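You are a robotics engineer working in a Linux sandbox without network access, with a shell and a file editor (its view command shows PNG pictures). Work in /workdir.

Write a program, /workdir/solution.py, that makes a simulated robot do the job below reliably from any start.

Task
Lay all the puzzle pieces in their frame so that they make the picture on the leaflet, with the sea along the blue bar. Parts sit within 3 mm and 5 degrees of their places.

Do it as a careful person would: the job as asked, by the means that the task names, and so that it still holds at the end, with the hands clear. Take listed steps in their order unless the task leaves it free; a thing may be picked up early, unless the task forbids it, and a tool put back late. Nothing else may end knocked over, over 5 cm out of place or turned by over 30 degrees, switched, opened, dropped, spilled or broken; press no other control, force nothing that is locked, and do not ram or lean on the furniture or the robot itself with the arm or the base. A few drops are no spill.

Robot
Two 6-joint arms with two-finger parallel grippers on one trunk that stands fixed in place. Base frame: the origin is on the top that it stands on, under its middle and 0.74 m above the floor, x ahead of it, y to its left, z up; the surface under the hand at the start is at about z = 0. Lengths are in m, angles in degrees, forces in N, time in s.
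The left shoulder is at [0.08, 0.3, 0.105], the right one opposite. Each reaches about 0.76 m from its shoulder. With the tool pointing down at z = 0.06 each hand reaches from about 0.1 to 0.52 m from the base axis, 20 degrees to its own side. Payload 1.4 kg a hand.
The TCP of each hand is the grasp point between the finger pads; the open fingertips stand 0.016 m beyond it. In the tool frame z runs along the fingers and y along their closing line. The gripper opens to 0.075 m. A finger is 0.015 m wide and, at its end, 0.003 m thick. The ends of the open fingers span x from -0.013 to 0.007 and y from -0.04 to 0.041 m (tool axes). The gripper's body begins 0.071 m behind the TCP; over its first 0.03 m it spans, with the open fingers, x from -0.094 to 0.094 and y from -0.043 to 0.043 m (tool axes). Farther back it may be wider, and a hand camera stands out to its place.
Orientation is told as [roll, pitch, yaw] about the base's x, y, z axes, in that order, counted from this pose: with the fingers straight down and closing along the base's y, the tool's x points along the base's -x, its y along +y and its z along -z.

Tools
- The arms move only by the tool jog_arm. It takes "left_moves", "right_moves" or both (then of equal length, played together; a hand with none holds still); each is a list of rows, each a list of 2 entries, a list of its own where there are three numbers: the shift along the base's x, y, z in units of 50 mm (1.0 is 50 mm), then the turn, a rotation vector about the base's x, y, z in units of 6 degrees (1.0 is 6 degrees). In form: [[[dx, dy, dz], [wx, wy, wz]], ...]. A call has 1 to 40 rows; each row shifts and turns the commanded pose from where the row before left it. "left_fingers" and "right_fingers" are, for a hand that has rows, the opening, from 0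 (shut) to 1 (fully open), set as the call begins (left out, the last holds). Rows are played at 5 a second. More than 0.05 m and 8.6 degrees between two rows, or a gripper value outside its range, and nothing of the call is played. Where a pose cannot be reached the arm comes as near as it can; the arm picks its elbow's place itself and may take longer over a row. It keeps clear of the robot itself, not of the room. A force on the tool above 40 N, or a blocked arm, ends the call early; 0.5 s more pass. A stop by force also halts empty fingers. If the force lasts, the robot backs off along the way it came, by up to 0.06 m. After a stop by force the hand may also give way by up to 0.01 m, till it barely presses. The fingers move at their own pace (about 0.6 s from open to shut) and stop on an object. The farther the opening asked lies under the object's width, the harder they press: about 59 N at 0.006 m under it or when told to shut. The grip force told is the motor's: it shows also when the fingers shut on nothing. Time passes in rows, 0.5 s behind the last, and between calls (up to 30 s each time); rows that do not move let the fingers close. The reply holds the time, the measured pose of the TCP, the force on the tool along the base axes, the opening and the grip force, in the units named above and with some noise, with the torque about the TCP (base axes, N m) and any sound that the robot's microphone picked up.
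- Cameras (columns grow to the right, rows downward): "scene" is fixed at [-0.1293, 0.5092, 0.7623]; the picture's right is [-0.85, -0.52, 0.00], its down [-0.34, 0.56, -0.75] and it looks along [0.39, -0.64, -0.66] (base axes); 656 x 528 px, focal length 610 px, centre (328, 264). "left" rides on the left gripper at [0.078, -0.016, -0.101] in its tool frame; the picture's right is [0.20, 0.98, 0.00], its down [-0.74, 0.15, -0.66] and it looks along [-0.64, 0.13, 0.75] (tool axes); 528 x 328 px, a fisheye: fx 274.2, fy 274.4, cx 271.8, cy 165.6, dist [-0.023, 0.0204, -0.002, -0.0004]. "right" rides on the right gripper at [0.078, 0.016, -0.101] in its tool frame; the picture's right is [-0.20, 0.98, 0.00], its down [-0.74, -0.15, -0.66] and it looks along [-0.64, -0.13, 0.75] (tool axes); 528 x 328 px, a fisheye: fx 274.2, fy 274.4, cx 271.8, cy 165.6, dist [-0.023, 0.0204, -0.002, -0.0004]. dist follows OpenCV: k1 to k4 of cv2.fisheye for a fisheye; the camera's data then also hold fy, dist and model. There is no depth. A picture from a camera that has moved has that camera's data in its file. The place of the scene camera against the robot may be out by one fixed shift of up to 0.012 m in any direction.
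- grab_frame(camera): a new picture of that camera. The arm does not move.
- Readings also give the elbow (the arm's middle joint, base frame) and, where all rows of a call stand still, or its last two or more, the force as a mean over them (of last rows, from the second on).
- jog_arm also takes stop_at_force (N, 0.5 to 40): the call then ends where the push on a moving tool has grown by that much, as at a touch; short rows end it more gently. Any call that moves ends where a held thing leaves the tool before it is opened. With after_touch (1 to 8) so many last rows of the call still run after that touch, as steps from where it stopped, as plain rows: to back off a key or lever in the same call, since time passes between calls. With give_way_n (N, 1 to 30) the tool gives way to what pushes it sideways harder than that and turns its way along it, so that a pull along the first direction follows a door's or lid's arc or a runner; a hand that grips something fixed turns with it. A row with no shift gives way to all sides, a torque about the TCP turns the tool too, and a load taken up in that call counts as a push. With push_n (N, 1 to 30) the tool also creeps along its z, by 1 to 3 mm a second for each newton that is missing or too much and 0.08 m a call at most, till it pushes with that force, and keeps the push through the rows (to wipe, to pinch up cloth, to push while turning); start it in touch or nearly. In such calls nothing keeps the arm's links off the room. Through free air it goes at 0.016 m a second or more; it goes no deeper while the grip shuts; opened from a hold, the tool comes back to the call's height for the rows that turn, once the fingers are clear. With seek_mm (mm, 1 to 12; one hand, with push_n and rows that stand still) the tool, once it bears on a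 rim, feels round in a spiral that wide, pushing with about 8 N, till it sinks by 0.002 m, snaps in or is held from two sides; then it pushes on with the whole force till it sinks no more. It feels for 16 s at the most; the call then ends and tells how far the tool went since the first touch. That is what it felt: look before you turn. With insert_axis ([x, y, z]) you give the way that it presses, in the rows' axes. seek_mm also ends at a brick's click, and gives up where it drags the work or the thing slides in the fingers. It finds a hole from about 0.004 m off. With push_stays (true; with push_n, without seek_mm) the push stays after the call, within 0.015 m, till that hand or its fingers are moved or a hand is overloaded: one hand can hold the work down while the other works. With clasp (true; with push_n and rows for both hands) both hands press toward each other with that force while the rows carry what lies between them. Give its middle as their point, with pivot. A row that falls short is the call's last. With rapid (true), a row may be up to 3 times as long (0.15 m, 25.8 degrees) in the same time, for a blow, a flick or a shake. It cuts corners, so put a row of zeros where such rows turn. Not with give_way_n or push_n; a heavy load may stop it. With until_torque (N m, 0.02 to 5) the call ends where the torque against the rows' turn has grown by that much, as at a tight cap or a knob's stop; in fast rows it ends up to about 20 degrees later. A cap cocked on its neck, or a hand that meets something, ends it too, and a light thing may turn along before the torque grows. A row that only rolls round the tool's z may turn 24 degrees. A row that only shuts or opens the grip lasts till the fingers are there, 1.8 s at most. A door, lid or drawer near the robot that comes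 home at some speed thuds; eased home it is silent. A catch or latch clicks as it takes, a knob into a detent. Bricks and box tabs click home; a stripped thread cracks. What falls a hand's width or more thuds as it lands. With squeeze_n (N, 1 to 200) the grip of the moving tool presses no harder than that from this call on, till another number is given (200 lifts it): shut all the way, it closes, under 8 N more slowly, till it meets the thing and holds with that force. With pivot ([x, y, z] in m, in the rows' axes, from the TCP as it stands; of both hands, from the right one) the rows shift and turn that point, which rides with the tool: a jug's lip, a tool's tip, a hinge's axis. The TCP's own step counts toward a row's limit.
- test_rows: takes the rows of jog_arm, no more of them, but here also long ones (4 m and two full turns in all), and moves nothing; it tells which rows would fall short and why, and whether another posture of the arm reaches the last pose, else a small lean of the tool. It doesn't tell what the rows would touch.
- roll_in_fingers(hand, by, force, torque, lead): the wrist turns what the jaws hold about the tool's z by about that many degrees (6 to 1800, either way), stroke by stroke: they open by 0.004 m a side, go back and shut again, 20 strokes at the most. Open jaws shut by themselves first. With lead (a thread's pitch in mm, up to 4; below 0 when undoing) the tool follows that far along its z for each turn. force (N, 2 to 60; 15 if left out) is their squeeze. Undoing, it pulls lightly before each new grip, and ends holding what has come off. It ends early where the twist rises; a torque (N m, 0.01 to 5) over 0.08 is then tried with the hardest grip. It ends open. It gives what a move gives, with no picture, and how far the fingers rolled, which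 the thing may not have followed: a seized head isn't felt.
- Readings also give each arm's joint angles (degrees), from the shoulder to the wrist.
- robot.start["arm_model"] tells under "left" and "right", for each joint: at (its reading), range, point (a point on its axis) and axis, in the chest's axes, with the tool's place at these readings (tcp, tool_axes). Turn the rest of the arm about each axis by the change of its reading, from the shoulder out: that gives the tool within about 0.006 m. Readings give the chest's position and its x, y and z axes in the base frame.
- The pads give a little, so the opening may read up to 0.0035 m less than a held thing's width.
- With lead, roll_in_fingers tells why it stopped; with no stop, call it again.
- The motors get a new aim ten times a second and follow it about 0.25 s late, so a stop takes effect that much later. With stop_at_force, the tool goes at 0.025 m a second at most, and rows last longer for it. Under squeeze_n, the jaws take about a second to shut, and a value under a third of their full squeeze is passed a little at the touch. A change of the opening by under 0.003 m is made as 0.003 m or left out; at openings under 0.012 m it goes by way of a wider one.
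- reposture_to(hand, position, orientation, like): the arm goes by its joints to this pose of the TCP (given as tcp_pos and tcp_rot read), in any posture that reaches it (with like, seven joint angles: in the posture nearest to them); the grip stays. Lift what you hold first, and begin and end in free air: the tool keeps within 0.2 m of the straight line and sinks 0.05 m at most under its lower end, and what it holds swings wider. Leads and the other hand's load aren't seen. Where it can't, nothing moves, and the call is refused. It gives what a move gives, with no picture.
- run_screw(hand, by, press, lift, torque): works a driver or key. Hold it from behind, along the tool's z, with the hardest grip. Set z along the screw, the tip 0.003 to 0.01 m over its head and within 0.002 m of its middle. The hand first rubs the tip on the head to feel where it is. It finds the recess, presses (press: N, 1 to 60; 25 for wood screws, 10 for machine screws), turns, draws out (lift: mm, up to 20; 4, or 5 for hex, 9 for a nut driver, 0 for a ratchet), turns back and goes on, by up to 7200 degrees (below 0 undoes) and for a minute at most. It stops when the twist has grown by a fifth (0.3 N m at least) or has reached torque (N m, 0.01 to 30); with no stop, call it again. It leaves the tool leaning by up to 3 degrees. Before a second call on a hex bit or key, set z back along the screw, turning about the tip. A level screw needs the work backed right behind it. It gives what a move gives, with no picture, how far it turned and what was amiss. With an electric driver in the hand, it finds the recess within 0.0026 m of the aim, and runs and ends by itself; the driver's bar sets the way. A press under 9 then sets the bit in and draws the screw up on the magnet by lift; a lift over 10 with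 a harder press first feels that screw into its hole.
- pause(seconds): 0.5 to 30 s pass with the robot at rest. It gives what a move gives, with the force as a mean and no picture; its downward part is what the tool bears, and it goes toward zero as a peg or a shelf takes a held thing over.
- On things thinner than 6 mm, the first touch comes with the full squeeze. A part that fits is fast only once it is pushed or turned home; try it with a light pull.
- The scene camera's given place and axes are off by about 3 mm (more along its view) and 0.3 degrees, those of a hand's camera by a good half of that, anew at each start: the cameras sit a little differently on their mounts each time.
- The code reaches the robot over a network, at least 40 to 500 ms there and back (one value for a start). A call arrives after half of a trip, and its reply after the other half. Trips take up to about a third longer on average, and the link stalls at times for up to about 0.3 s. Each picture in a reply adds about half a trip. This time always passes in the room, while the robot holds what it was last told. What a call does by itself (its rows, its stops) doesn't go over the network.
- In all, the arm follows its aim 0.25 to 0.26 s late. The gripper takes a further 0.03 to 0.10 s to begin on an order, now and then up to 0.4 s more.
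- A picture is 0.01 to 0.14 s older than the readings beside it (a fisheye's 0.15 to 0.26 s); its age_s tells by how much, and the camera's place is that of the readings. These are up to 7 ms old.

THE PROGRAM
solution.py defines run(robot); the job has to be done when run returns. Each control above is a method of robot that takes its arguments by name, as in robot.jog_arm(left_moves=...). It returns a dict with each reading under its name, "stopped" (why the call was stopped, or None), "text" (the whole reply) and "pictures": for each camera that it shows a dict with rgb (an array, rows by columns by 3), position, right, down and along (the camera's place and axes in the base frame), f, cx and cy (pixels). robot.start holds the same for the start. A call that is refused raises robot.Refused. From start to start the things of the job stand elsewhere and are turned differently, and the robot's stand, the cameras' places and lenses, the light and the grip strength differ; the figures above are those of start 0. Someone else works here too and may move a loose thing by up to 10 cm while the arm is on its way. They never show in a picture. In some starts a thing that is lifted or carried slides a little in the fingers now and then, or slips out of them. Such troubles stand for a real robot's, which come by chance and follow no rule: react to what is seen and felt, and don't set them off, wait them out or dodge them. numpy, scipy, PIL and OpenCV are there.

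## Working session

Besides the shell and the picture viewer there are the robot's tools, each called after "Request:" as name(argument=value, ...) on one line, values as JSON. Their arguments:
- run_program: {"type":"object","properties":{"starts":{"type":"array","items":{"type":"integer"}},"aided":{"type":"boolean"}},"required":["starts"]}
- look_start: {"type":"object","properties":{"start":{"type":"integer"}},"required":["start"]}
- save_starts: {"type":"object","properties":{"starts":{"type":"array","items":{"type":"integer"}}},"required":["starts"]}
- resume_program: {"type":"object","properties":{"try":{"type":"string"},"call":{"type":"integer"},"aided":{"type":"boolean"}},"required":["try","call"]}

Start 0 reads:
clock: 0.0
left_tcp_pos: [0.3979, 0.2924, 0.1161]
left_tcp_rot: [-1.1, 0.1, 0.5]
left_ft_force: [0.1, 0.0, 0.4]
left_ft_torque: [-0.01, 0.0, 0.0]
left_gripper_width: 0.0749
left_grip_force: 0.0
left_joint angles: [0.6, 24.7, 0.0, 76.4, 78.9, 88.9, 1.2]
left_elbow: [0.1899, 0.2991, 0.345]
right_tcp_pos: [0.399, -0.293, 0.1219]
right_tcp_rot: [1.0, 0.6, -0.3]
right_ft_force: [-0.8, -0.2, -0.8]
right_ft_torque: [0.0, 0.0, -0.03]
right_gripper_width: 0.0749
right_grip_force: 0.0
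right_joint angles: [0.6, 25.6, 0.0, 73.9, 81.1, 89.0, 0.9]
right_elbow: [0.194, -0.2991, 0.343]
chest position: [0.0002, 0.0001, 0.1049]
chest axes: [[1.0, 0.0, 0.0], [0.0, 1.0, 0.0], [0.0, 0.0, 1.0]]
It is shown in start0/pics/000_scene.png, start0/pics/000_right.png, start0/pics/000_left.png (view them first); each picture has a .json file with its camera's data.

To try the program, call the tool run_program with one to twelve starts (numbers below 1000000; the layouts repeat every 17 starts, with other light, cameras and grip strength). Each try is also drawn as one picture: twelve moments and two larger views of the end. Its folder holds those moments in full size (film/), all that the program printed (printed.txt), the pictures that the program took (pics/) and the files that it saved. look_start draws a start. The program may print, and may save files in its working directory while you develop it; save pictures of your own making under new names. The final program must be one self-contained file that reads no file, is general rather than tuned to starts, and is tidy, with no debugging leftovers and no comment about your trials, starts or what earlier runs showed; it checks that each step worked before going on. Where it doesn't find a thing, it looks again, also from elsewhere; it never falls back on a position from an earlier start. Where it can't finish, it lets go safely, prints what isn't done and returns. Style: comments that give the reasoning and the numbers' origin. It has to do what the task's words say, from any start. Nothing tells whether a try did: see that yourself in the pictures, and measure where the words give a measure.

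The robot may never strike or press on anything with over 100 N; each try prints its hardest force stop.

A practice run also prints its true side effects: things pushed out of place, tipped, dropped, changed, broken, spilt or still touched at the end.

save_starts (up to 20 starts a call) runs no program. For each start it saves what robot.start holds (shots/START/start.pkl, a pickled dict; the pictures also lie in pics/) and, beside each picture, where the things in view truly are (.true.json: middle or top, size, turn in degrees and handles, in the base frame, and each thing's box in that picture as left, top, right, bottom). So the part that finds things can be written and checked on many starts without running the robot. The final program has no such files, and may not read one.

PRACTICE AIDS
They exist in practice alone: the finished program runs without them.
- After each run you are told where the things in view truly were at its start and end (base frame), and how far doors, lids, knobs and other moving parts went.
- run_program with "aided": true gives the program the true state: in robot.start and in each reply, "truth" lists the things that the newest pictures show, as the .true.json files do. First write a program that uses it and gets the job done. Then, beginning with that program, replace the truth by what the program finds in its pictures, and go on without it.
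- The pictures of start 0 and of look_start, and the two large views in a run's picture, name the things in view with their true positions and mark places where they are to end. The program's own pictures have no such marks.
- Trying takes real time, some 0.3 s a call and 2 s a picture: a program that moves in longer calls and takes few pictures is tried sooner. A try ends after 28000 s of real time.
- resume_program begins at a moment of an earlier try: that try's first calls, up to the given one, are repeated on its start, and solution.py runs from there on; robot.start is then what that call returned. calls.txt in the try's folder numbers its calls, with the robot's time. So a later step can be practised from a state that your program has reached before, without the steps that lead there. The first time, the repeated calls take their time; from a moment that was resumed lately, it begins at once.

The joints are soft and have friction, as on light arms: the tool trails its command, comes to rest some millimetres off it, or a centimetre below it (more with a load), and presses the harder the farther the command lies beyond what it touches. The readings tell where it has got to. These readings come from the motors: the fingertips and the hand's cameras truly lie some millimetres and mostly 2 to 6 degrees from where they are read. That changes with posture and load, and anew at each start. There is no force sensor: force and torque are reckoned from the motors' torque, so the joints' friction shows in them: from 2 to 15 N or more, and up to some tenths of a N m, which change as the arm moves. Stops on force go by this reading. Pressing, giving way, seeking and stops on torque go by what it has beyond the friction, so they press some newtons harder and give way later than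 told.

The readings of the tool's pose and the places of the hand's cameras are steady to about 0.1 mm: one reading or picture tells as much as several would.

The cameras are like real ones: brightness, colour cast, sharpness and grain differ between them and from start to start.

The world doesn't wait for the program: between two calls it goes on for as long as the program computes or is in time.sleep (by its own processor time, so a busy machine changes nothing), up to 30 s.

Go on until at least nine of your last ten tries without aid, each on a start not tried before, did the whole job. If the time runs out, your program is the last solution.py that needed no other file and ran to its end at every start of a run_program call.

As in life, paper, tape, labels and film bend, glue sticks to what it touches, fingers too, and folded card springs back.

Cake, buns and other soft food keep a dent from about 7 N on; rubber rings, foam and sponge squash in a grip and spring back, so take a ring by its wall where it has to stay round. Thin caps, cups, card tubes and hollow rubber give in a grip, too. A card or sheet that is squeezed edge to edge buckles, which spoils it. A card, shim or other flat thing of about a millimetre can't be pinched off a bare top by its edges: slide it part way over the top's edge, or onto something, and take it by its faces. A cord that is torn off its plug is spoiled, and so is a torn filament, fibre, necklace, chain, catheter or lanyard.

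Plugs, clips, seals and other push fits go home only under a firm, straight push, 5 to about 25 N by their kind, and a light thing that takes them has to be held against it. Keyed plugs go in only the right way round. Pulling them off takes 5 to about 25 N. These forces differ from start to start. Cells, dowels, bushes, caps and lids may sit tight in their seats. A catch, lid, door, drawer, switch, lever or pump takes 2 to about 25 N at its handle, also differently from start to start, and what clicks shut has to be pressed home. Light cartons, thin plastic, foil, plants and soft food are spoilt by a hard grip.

```bash
cd /workdir; ls -laR . | head -50; cat start0/pics/*.json; nproc; free -g; python3 -c "import cv2, scipy, numpy; print(cv2.__version__, scipy.__version__, numpy.__version__)"
```

```text
.:
total 16
drwxr-xr-x  4 agent agent 4096 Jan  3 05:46 .
drwxr-xr-x 22 root  root  4096 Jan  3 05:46 ..
drwxr-xr-x  2 agent agent 4096 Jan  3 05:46 pics
drwxr-xr-x  3 agent agent 4096 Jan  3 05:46 start0

./pics:
total 8
drwxr-xr-x 2 agent agent 4096 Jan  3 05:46 .
drwxr-xr-x 4 agent agent 4096 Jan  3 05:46 ..

./start0:
total 12
drwxr-xr-x 3 agent agent 4096 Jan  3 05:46 .
drwxr-xr-x 4 agent agent 4096 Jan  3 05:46 ..
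drwxr-xr-x 2 agent agent 4096 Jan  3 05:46 pics

./start0/pics:
total 992
drwxr-xr-x 2 agent agent   4096 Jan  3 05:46 .
drwxr-xr-x 3 agent agent   4096 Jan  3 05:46 ..
-rw-r--r-- 1 agent agent    275 Jan  1  1970 000_left.json
-rw-r--r-- 1 agent agent 186642 Jan  1  1970 000_left.png
-rw-r--r-- 1 agent agent    276 Jan  1  1970 000_right.json
-rw-r--r-- 1 agent agent 281319 Jan  1  1970 000_right.png
-rw-r--r-- 1 agent agent    200 Jan  1  1970 000_scene.json
-rw-r--r-- 1 agent agent 522120 Jan  1  1970 000_scene.png
{"position": [0.3198, 0.2779, 0.2169], "right": [-0.2112, 0.9773, -0.0179], "down": [0.7383, 0.1715, 0.6523], "along": [0.6406, 0.1245, -0.7577], "f": 274.2, "cx": 271.8, "cy": 165.6, "fy": 274.4, "dist": [-0.023, 0.0204, -0.002, -0.0004], "model": "fisheye", "age_s": 0.208}{"position": [0.3221, -0.2785, 0.2235], "right": [0.2089, 0.9779, 0.0159], "down": [0.7438, -0.1694, 0.6465], "along": [0.6348, -0.1232, -0.7628], "f": 274.2, "cx": 271.8, "cy": 165.6, "fy": 274.4, "dist": [-0.023, 0.0204, -0.002, -0.0004], "model": "fisheye", "age_s": 0.196}{"position": [-0.1293, 0.5092, 0.7623], "right": [-0.8537, -0.5208, 0.0], "down": [-0.3446, 0.5648, -0.7498], "along": [0.3905, -0.6401, -0.6617], "f": 609.7, "cx": 328.0, "cy": 264.0, "age_s": 0.078}2
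               total        used        free      shared  buff/cache   available
Mem:               3           0           3           0           0           3
Swap:              0           0           0
4.12.0 1.16.1 2.3.5
```

View /workdir/start0/pics/000_scene.png

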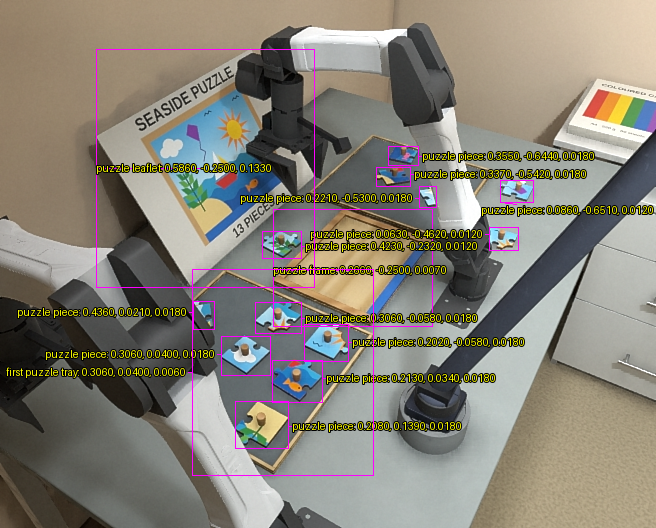

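View /workdir/start0/pics/000_right.png

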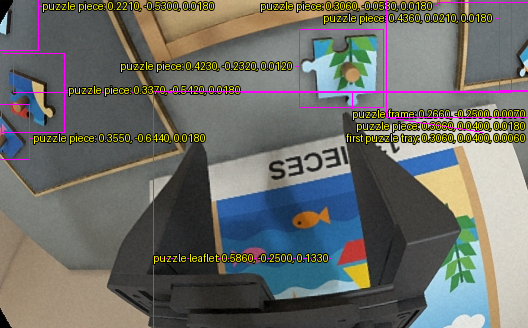

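View /workdir/start0/pics/000_left.png

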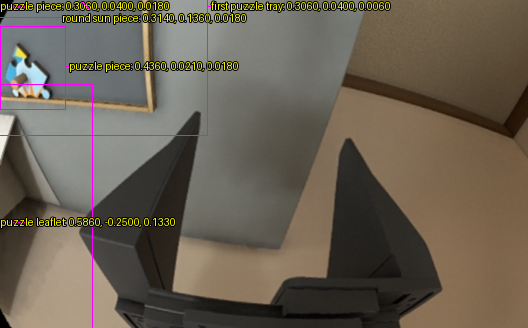

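Request:
save_starts(starts=[0,1,2,3,4,5,6,7,8,9,10,11,12,13,14,15,16])

```text
shots/0: start.pkl, pics/000_scene.true.json, pics/000_right.true.json, pics/000_left.true.json
shots/1: start.pkl, pics/000_scene.true.json, pics/000_right.true.json, pics/000_left.true.json
shots/2: start.pkl, pics/000_scene.true.json, pics/000_right.true.json, pics/000_left.true.json
shots/3: start.pkl, pics/000_scene.true.json, pics/000_right.true.json, pics/000_left.true.json
shots/4: start.pkl, pics/000_scene.true.json, pics/000_right.true.json, pics/000_left.true.json
shots/5: start.pkl, pics/000_scene.true.json, pics/000_right.true.json, pics/000_left.true.json
shots/6: start.pkl, pics/000_scene.true.json, pics/000_right.true.json, pics/000_left.true.json
shots/7: start.pkl, pics/000_scene.true.json, pics/000_right.true.json, pics/000_left.true.json
shots/8: start.pkl, pics/000_scene.true.json, pics/000_right.true.json, pics/000_left.true.json
shots/9: start.pkl, pics/000_scene.true.json, pics/000_right.true.json, pics/000_left.true.json
shots/10: start.pkl, pics/000_scene.true.json, pics/000_right.true.json, pics/000_left.true.json
shots/11: start.pkl, pics/000_scene.true.json, pics/000_right.true.json, pics/000_left.true.json
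shots/12: start.pkl, pics/000_scene.true.json, pics/000_right.true.json, pics/000_left.true.json
shots/13: start.pkl, pics/000_scene.true.json, pics/000_right.true.json, pics/000_left.true.json
shots/14: start.pkl, pics/000_scene.true.json, pics/000_right.true.json, pics/000_left.true.json
shots/15: start.pkl, pics/000_scene.true.json, pics/000_right.true.json, pics/000_left.true.json
shots/16: start.pkl, pics/000_scene.true.json, pics/000_right.true.json, pics/000_left.true.json
```

```bash
cd /workdir; ls shots/0/pics; cat shots/0/pics/000_scene.true.json; echo; cat shots/0/pics/000_left.true.json; python3 -c "
import pickle
s=pickle.load(open('shots/0/start.pkl','rb'))
for k,v in s.items():
    if k=='pictures':
        for c,p in v.items(): print(c,{a:(b if a!='rgb' else b.shape) for a,b in p.items()})
    else: print(k,v)
"
```

```text
000_left.json
000_left.png
000_left.true.json
000_right.json
000_right.png
000_right.true.json
000_scene.json
000_scene.png
000_scene.true.json
{"time_s": 0.0, "things": [{"name": "puzzle frame", "centre": [0.266, -0.25, 0.007], "size": [0.254, 0.201, 0.014], "yaw": -90.0, "tilt": 0, "foot_top_z": [0.0, 0.014], "box": [273, 209, 432, 326]}, {"name": "puzzle piece", "centre": [0.208, 0.139, 0.018], "size": [0.055, 0.068, 0.024], "yaw": -1.0, "tilt": 0, "foot_top_z": [0.006, 0.03], "box": [235, 401, 288, 448]}, {"name": "puzzle piece", "centre": [0.337, -0.542, 0.018], "size": [0.068, 0.055, 0.024], "yaw": -133.0, "tilt": 0, "foot_top_z": [0.006, 0.03], "box": [376, 167, 410, 186]}, {"name": "puzzle piece", "centre": [0.213, 0.034, 0.018], "size": [0.067, 0.067, 0.024], "yaw": 175.0, "tilt": 0, "foot_top_z": [0.006, 0.03], "box": [272, 360, 322, 402]}, {"name": "puzzle piece", "centre": [0.355, -0.644, 0.018], "size": [0.067, 0.055, 0.024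], "yaw": 99.0, "tilt": 0, "foot_top_z": [0.006, 0.03], "box": [388, 146, 418, 165]}, {"name": "puzzle piece", "centre": [0.423, -0.232, 0.012], "size": [0.067, 0.067, 0.024], "yaw": -96.0, "tilt": 0, "foot_top_z": [0.0, 0.024], "box": [262, 231, 301, 258]}, {"name": "puzzle piece", "centre": [0.221, -0.53, 0.018], "size": [0.067, 0.067, 0.024], "yaw": -46.0, "tilt": 0, "foot_top_z": [0.006, 0.03], "box": [419, 186, 436, 207]}, {"name": "puzzle piece", "centre": [0.436, 0.021, 0.018], "size": [0.067, 0.068, 0.024], "yaw": -45.0, "tilt": 0, "foot_top_z": [0.006, 0.03], "box": [193, 301, 214, 329]}, {"name": "puzzle piece", "centre": [0.306, -0.058, 0.018], "size": [0.055, 0.067, 0.024], "yaw": -4.0, "tilt": 0, "foot_top_z": [0.006, 0.03], "box": [255, 302, 301, 333]}, {"name": "puzzle piece", "centre": [0.306, 0.04, 0.018], "size": [0.055, 0.055, 0.024], "yaw": -6.0, "tilt": 0, "foot_top_z": [0.006, 0.03], "box": [221, 336, 270, 375]}, {"name": "puzzle piece", "centre": [0.086, -0.651, 0.012], "size": [0.068, 0.067, 0.024], "yaw": 93.0, "tilt": 0, "foot_top_z": [0.0, 0.024], "box": [500, 180, 533, 202]}, {"name": "puzzle piece", "centre": [0.063, -0.462, 0.012], "size": [0.068, 0.055, 0.024], "yaw": -176.0, "tilt": 0, "foot_top_z": [0.0, 0.024], "box": [489, 227, 518, 250]}, {"name": "puzzle piece", "centre": [0.202, -0.058, 0.018], "size": [0.067, 0.067, 0.024], "yaw": 0.0, "tilt": 0, "foot_top_z": [0.006, 0.03], "box": [304, 324, 348, 361]}, {"name": "round sun piece", "centre": [0.314, 0.136, 0.018], "size": [0.031, 0.031, 0.024], "yaw": 16.0, "tilt": 0, "foot_top_z": [0.006, 0.03]}, {"name": "puzzle leaflet", "centre": [0.586, -0.25, 0.133], "size": [0.42, 0.193, 0.265], "yaw": -90.0, "tilt": 0, "foot_top_z": [0.0, 0.265], "box": [96, 49, 314, 287]}, {"name": "first puzzle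 tray", "centre": [0.306, 0.04, 0.006], "size": [0.29, 0.31, 0.011], "yaw": -90.0, "tilt": 0, "foot_top_z": [0.0, 0.011], "box": [192, 269, 373, 475]}]}
{"time_s": 0.0, "things": [{"name": "puzzle frame", "centre": [0.266, -0.25, 0.007], "size": [0.254, 0.201, 0.014], "yaw": -90.0, "tilt": 0, "foot_top_z": [0.0, 0.014]}, {"name": "puzzle piece", "centre": [0.208, 0.139, 0.018], "size": [0.055, 0.068, 0.024], "yaw": -1.0, "tilt": 0, "foot_top_z": [0.006, 0.03]}, {"name": "puzzle piece", "centre": [0.337, -0.542, 0.018], "size": [0.068, 0.055, 0.024], "yaw": -133.0, "tilt": 0, "foot_top_z": [0.006, 0.03]}, {"name": "puzzle piece", "centre": [0.213, 0.034, 0.018], "size": [0.067, 0.067, 0.024], "yaw": 175.0, "tilt": 0, "foot_top_z": [0.006, 0.03]}, {"name": "puzzle piece", "centre": [0.355, -0.644, 0.018], "size": [0.067, 0.055, 0.024], "yaw": 99.0, "tilt": 0, "foot_top_z": [0.006, 0.03]}, {"name": "puzzle piece", "centre": [0.423, -0.232, 0.012], "size": [0.067, 0.067, 0.024], "yaw": -96.0, "tilt": 0, "foot_top_z": [0.0, 0.024]}, {"name": "puzzle piece", "centre": [0.221, -0.53, 0.018], "size": [0.067, 0.067, 0.024], "yaw": -46.0, "tilt": 0, "foot_top_z": [0.006, 0.03]}, {"name": "puzzle piece", "centre": [0.436, 0.021, 0.018], "size": [0.067, 0.068, 0.024], "yaw": -45.0, "tilt": 0, "foot_top_z": [0.006, 0.03], "box": [0, 26, 65, 109]}, {"name": "puzzle piece", "centre": [0.306, -0.058, 0.018], "size": [0.055, 0.067, 0.024], "yaw": -4.0, "tilt": 0, "foot_top_z": [0.006, 0.03]}, {"name": "puzzle piece", "centre": [0.306, 0.04, 0.018], "size": [0.055, 0.055, 0.024], "yaw": -6.0, "tilt": 0, "foot_top_z": [0.006, 0.03], "box": [-15, -96, 79, 17]}, {"name": "puzzle piece", "centre": [0.086, -0.651, 0.012], "size": [0.068, 0.067, 0.024], "yaw": 93.0, "tilt": 0, "foot_top_z": [0.0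, 0.024]}, {"name": "puzzle piece", "centre": [0.063, -0.462, 0.012], "size": [0.068, 0.055, 0.024], "yaw": -176.0, "tilt": 0, "foot_top_z": [0.0, 0.024]}, {"name": "puzzle piece", "centre": [0.202, -0.058, 0.018], "size": [0.067, 0.067, 0.024], "yaw": 0.0, "tilt": 0, "foot_top_z": [0.006, 0.03]}, {"name": "round sun piece", "centre": [0.314, 0.136, 0.018], "size": [0.031, 0.031, 0.024], "yaw": 16.0, "tilt": 0, "foot_top_z": [0.006, 0.03], "box": [62, -75, 125, -15]}, {"name": "puzzle leaflet", "centre": [0.586, -0.25, 0.133], "size": [0.42, 0.193, 0.265], "yaw": -90.0, "tilt": 0, "foot_top_z": [0.0, 0.265], "box": [-36, 84, 92, 355]}, {"name": "first puzzle tray", "centre": [0.306, 0.04, 0.006], "size": [0.29, 0.31, 0.011], "yaw": -90.0, "tilt": 0, "foot_top_z": [0.0, 0.011], "box": [-38, -141, 207, 135]}]}stopped None
text clock: 0.0
left_tcp_pos: [0.3979, 0.2924, 0.1161]
left_tcp_rot: [-1.1, 0.1, 0.5]
left_ft_force: [0.1, 0.0, 0.4]
left_ft_torque: [-0.01, 0.0, 0.0]
left_gripper_width: 0.0749
left_grip_force: 0.0
left_joint angles: [0.6, 24.7, 0.0, 76.4, 78.9, 88.9, 1.2]
left_elbow: [0.1899, 0.2991, 0.345]
right_tcp_pos: [0.399, -0.293, 0.1219]
right_tcp_rot: [1.0, 0.6, -0.3]
right_ft_force: [-0.8, -0.2, -0.8]
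right_ft_torque: [0.0, 0.0, -0.03]
right_gripper_width: 0.0749
right_grip_force: 0.0
right_joint angles: [0.6, 25.6, 0.0, 73.9, 81.1, 89.0, 0.9]
right_elbow: [0.194, -0.2991, 0.343]
chest position: [0.0002, 0.0001, 0.1049]
chest axes: [[1.0, 0.0, 0.0], [0.0, 1.0, 0.0], [0.0, 0.0, 1.0]]
clock 0.0
left_tcp_pos [0.3979, 0.2924, 0.1161]
left_tcp_rot [-1.1, 0.1, 0.5]
left_ft_force [0.1, 0.0, 0.4]
left_ft_torque [-0.01, 0.0, 0.0]
left_gripper_width 0.0749
left_grip_force 0.0
left_joint angles [0.6, 24.7, 0.0, 76.4, 78.9, 88.9, 1.2]
left_elbow [0.1899, 0.2991, 0.345]
right_tcp_pos [0.399, -0.293, 0.1219]
right_tcp_rot [1.0, 0.6, -0.3]
right_ft_force [-0.8, -0.2, -0.8]
right_ft_torque [0.0, 0.0, -0.03]
right_gripper_width 0.0749
right_grip_force 0.0
right_joint angles [0.6, 25.6, 0.0, 73.9, 81.1, 89.0, 0.9]
right_elbow [0.194, -0.2991, 0.343]
chest position [0.0002, 0.0001, 0.1049]
chest axes [[1.0, 0.0, 0.0], [0.0, 1.0, 0.0], [0.0, 0.0, 1.0]]
scene {'position': array([-0.1293,  0.5092,  0.7623]), 'right': array([-0.8537, -0.5208,  0.    ]), 'down': array([-0.3446,  0.5648, -0.7498]), 'along': array([ 0.3905, -0.6401, -0.6617]), 'f': 609.7, 'cx': 328.0, 'cy': 264.0, 'age_s': 0.078, 'rgb': (528, 656, 3)}
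right {'position': array([ 0.3221, -0.2785,  0.2235]), 'right': array([0.2089, 0.9779, 0.0159]), 'down': array([ 0.7438, -0.1694,  0.6465]), 'along': array([ 0.6348, -0.1232, -0.7628]), 'f': 274.2, 'cx': 271.8, 'cy': 165.6, 'fy': 274.4, 'dist': array([-0.023 ,  0.0204, -0.002 , -0.0004]), 'model': 'fisheye', 'age_s': 0.196, 'rgb': (328, 528, 3)}
left {'position': array([0.3198, 0.2779, 0.2169]), 'right': array([-0.2112,  0.9773, -0.0179]), 'down': array([0.7383, 0.1715, 0.6523]), 'along': array([ 0.6406,  0.1245, -0.7577]), 'f': 274.2, 'cx': 271.8, 'cy': 165.6, 'fy': 274.4, 'dist': array([-0.023 ,  0.0204, -0.002 , -0.0004]), 'model': 'fisheye', 'age_s': 0.208, 'rgb': (328, 528, 3)}
arm_model {'left': {'at': [0.62, 24.73, 0.0, 76.44, 78.93, 88.91, 1.15], 'range': [[-148.0, 173.0], [-88.0, 118.0], [0.0, 0.0], [2.0, 175.0], [-88.0, 88.0], [2.0, 178.0], [-118.0, 118.0]], 'point': [[0.06, 0.3, -0.0409], [0.08, 0.2998, 0.0], [0.08, 0.2998, 0.0], [0.1904, 0.2986, 0.2398], [0.4424, 0.2958, 0.2512], [0.4818, 0.2954, 0.1772], [0.4422, 0.2952, 0.1419]], 'axis': [[0.0, 0.0, -1.0], [0.0108, 0.9999, 0.0], [0.0, 0.0, 0.0], [0.0108, 0.9999, 0.0], [0.0108, 0.9999, 0.0], [0.9999, -0.0108, -0.0017], [0.0019, 0.019, 0.9998]], 'slides': [False, False, False, False, False, False, False], 'tcp': [0.3979, 0.2923, 0.0111], 'tool_axes': [[-1.0, -0.0093, 0.0021], [-0.0093, 0.9998, -0.019], [-0.0019, -0.019, -0.9998]]}, 'right': {'at': [0.58, 25.56, 0.0, 73.93, 81.08, 88.95, 0.88], 'range': [[-148.0, 173.0], [-88.0, 118.0], [0.0, 0.0], [2.0, 175.0], [-88.0, 88.0], [2.0, 178.0], [-118.0, 118.0]], 'point': [[0.06, -0.3, -0.0409], [0.08, -0.2998, 0.0], [0.08, -0.2998, 0.0], [0.1939, -0.2986, 0.2382], [0.4454, -0.2961, 0.257], [0.4842, -0.2957, 0.1826], [0.4443, -0.2955, 0.1477]], 'axis': [[0.0, 0.0,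 1.0], [-0.0101, 1.0, 0.0], [0.0, 0.0, 0.0], [-0.0101, 1.0, 0.0], [-0.0101, 1.0, 0.0], [-0.9999, -0.0101, 0.01], [-0.0102, 0.0182, -0.9998]], 'slides': [False, False, False, False, False, False, False], 'tcp': [0.399, -0.2929, 0.0171], 'tool_axes': [[-0.9999, 0.0052, 0.0103], [0.0054, 0.9998, 0.0181], [-0.0102, 0.0182, -0.9998]]}}
```

```bash
cd /workdir; mkdir -p dev; python3 -c "
import pickle,cv2,numpy as np
ims=[pickle.load(open(f'shots/{i}/start.pkl','rb'))['pictures']['scene']['rgb'][:,:,::-1] for i in range(17)]
ims.append(ims[0]*0)
for k in range(3):
    a=ims[k*6:k*6+6]
    cv2.imwrite(f'dev/sheet{k}.png',np.vstack([np.hstack(a[:3]),np.hstack(a[3:])]))
"
```

```text
(no output)
```

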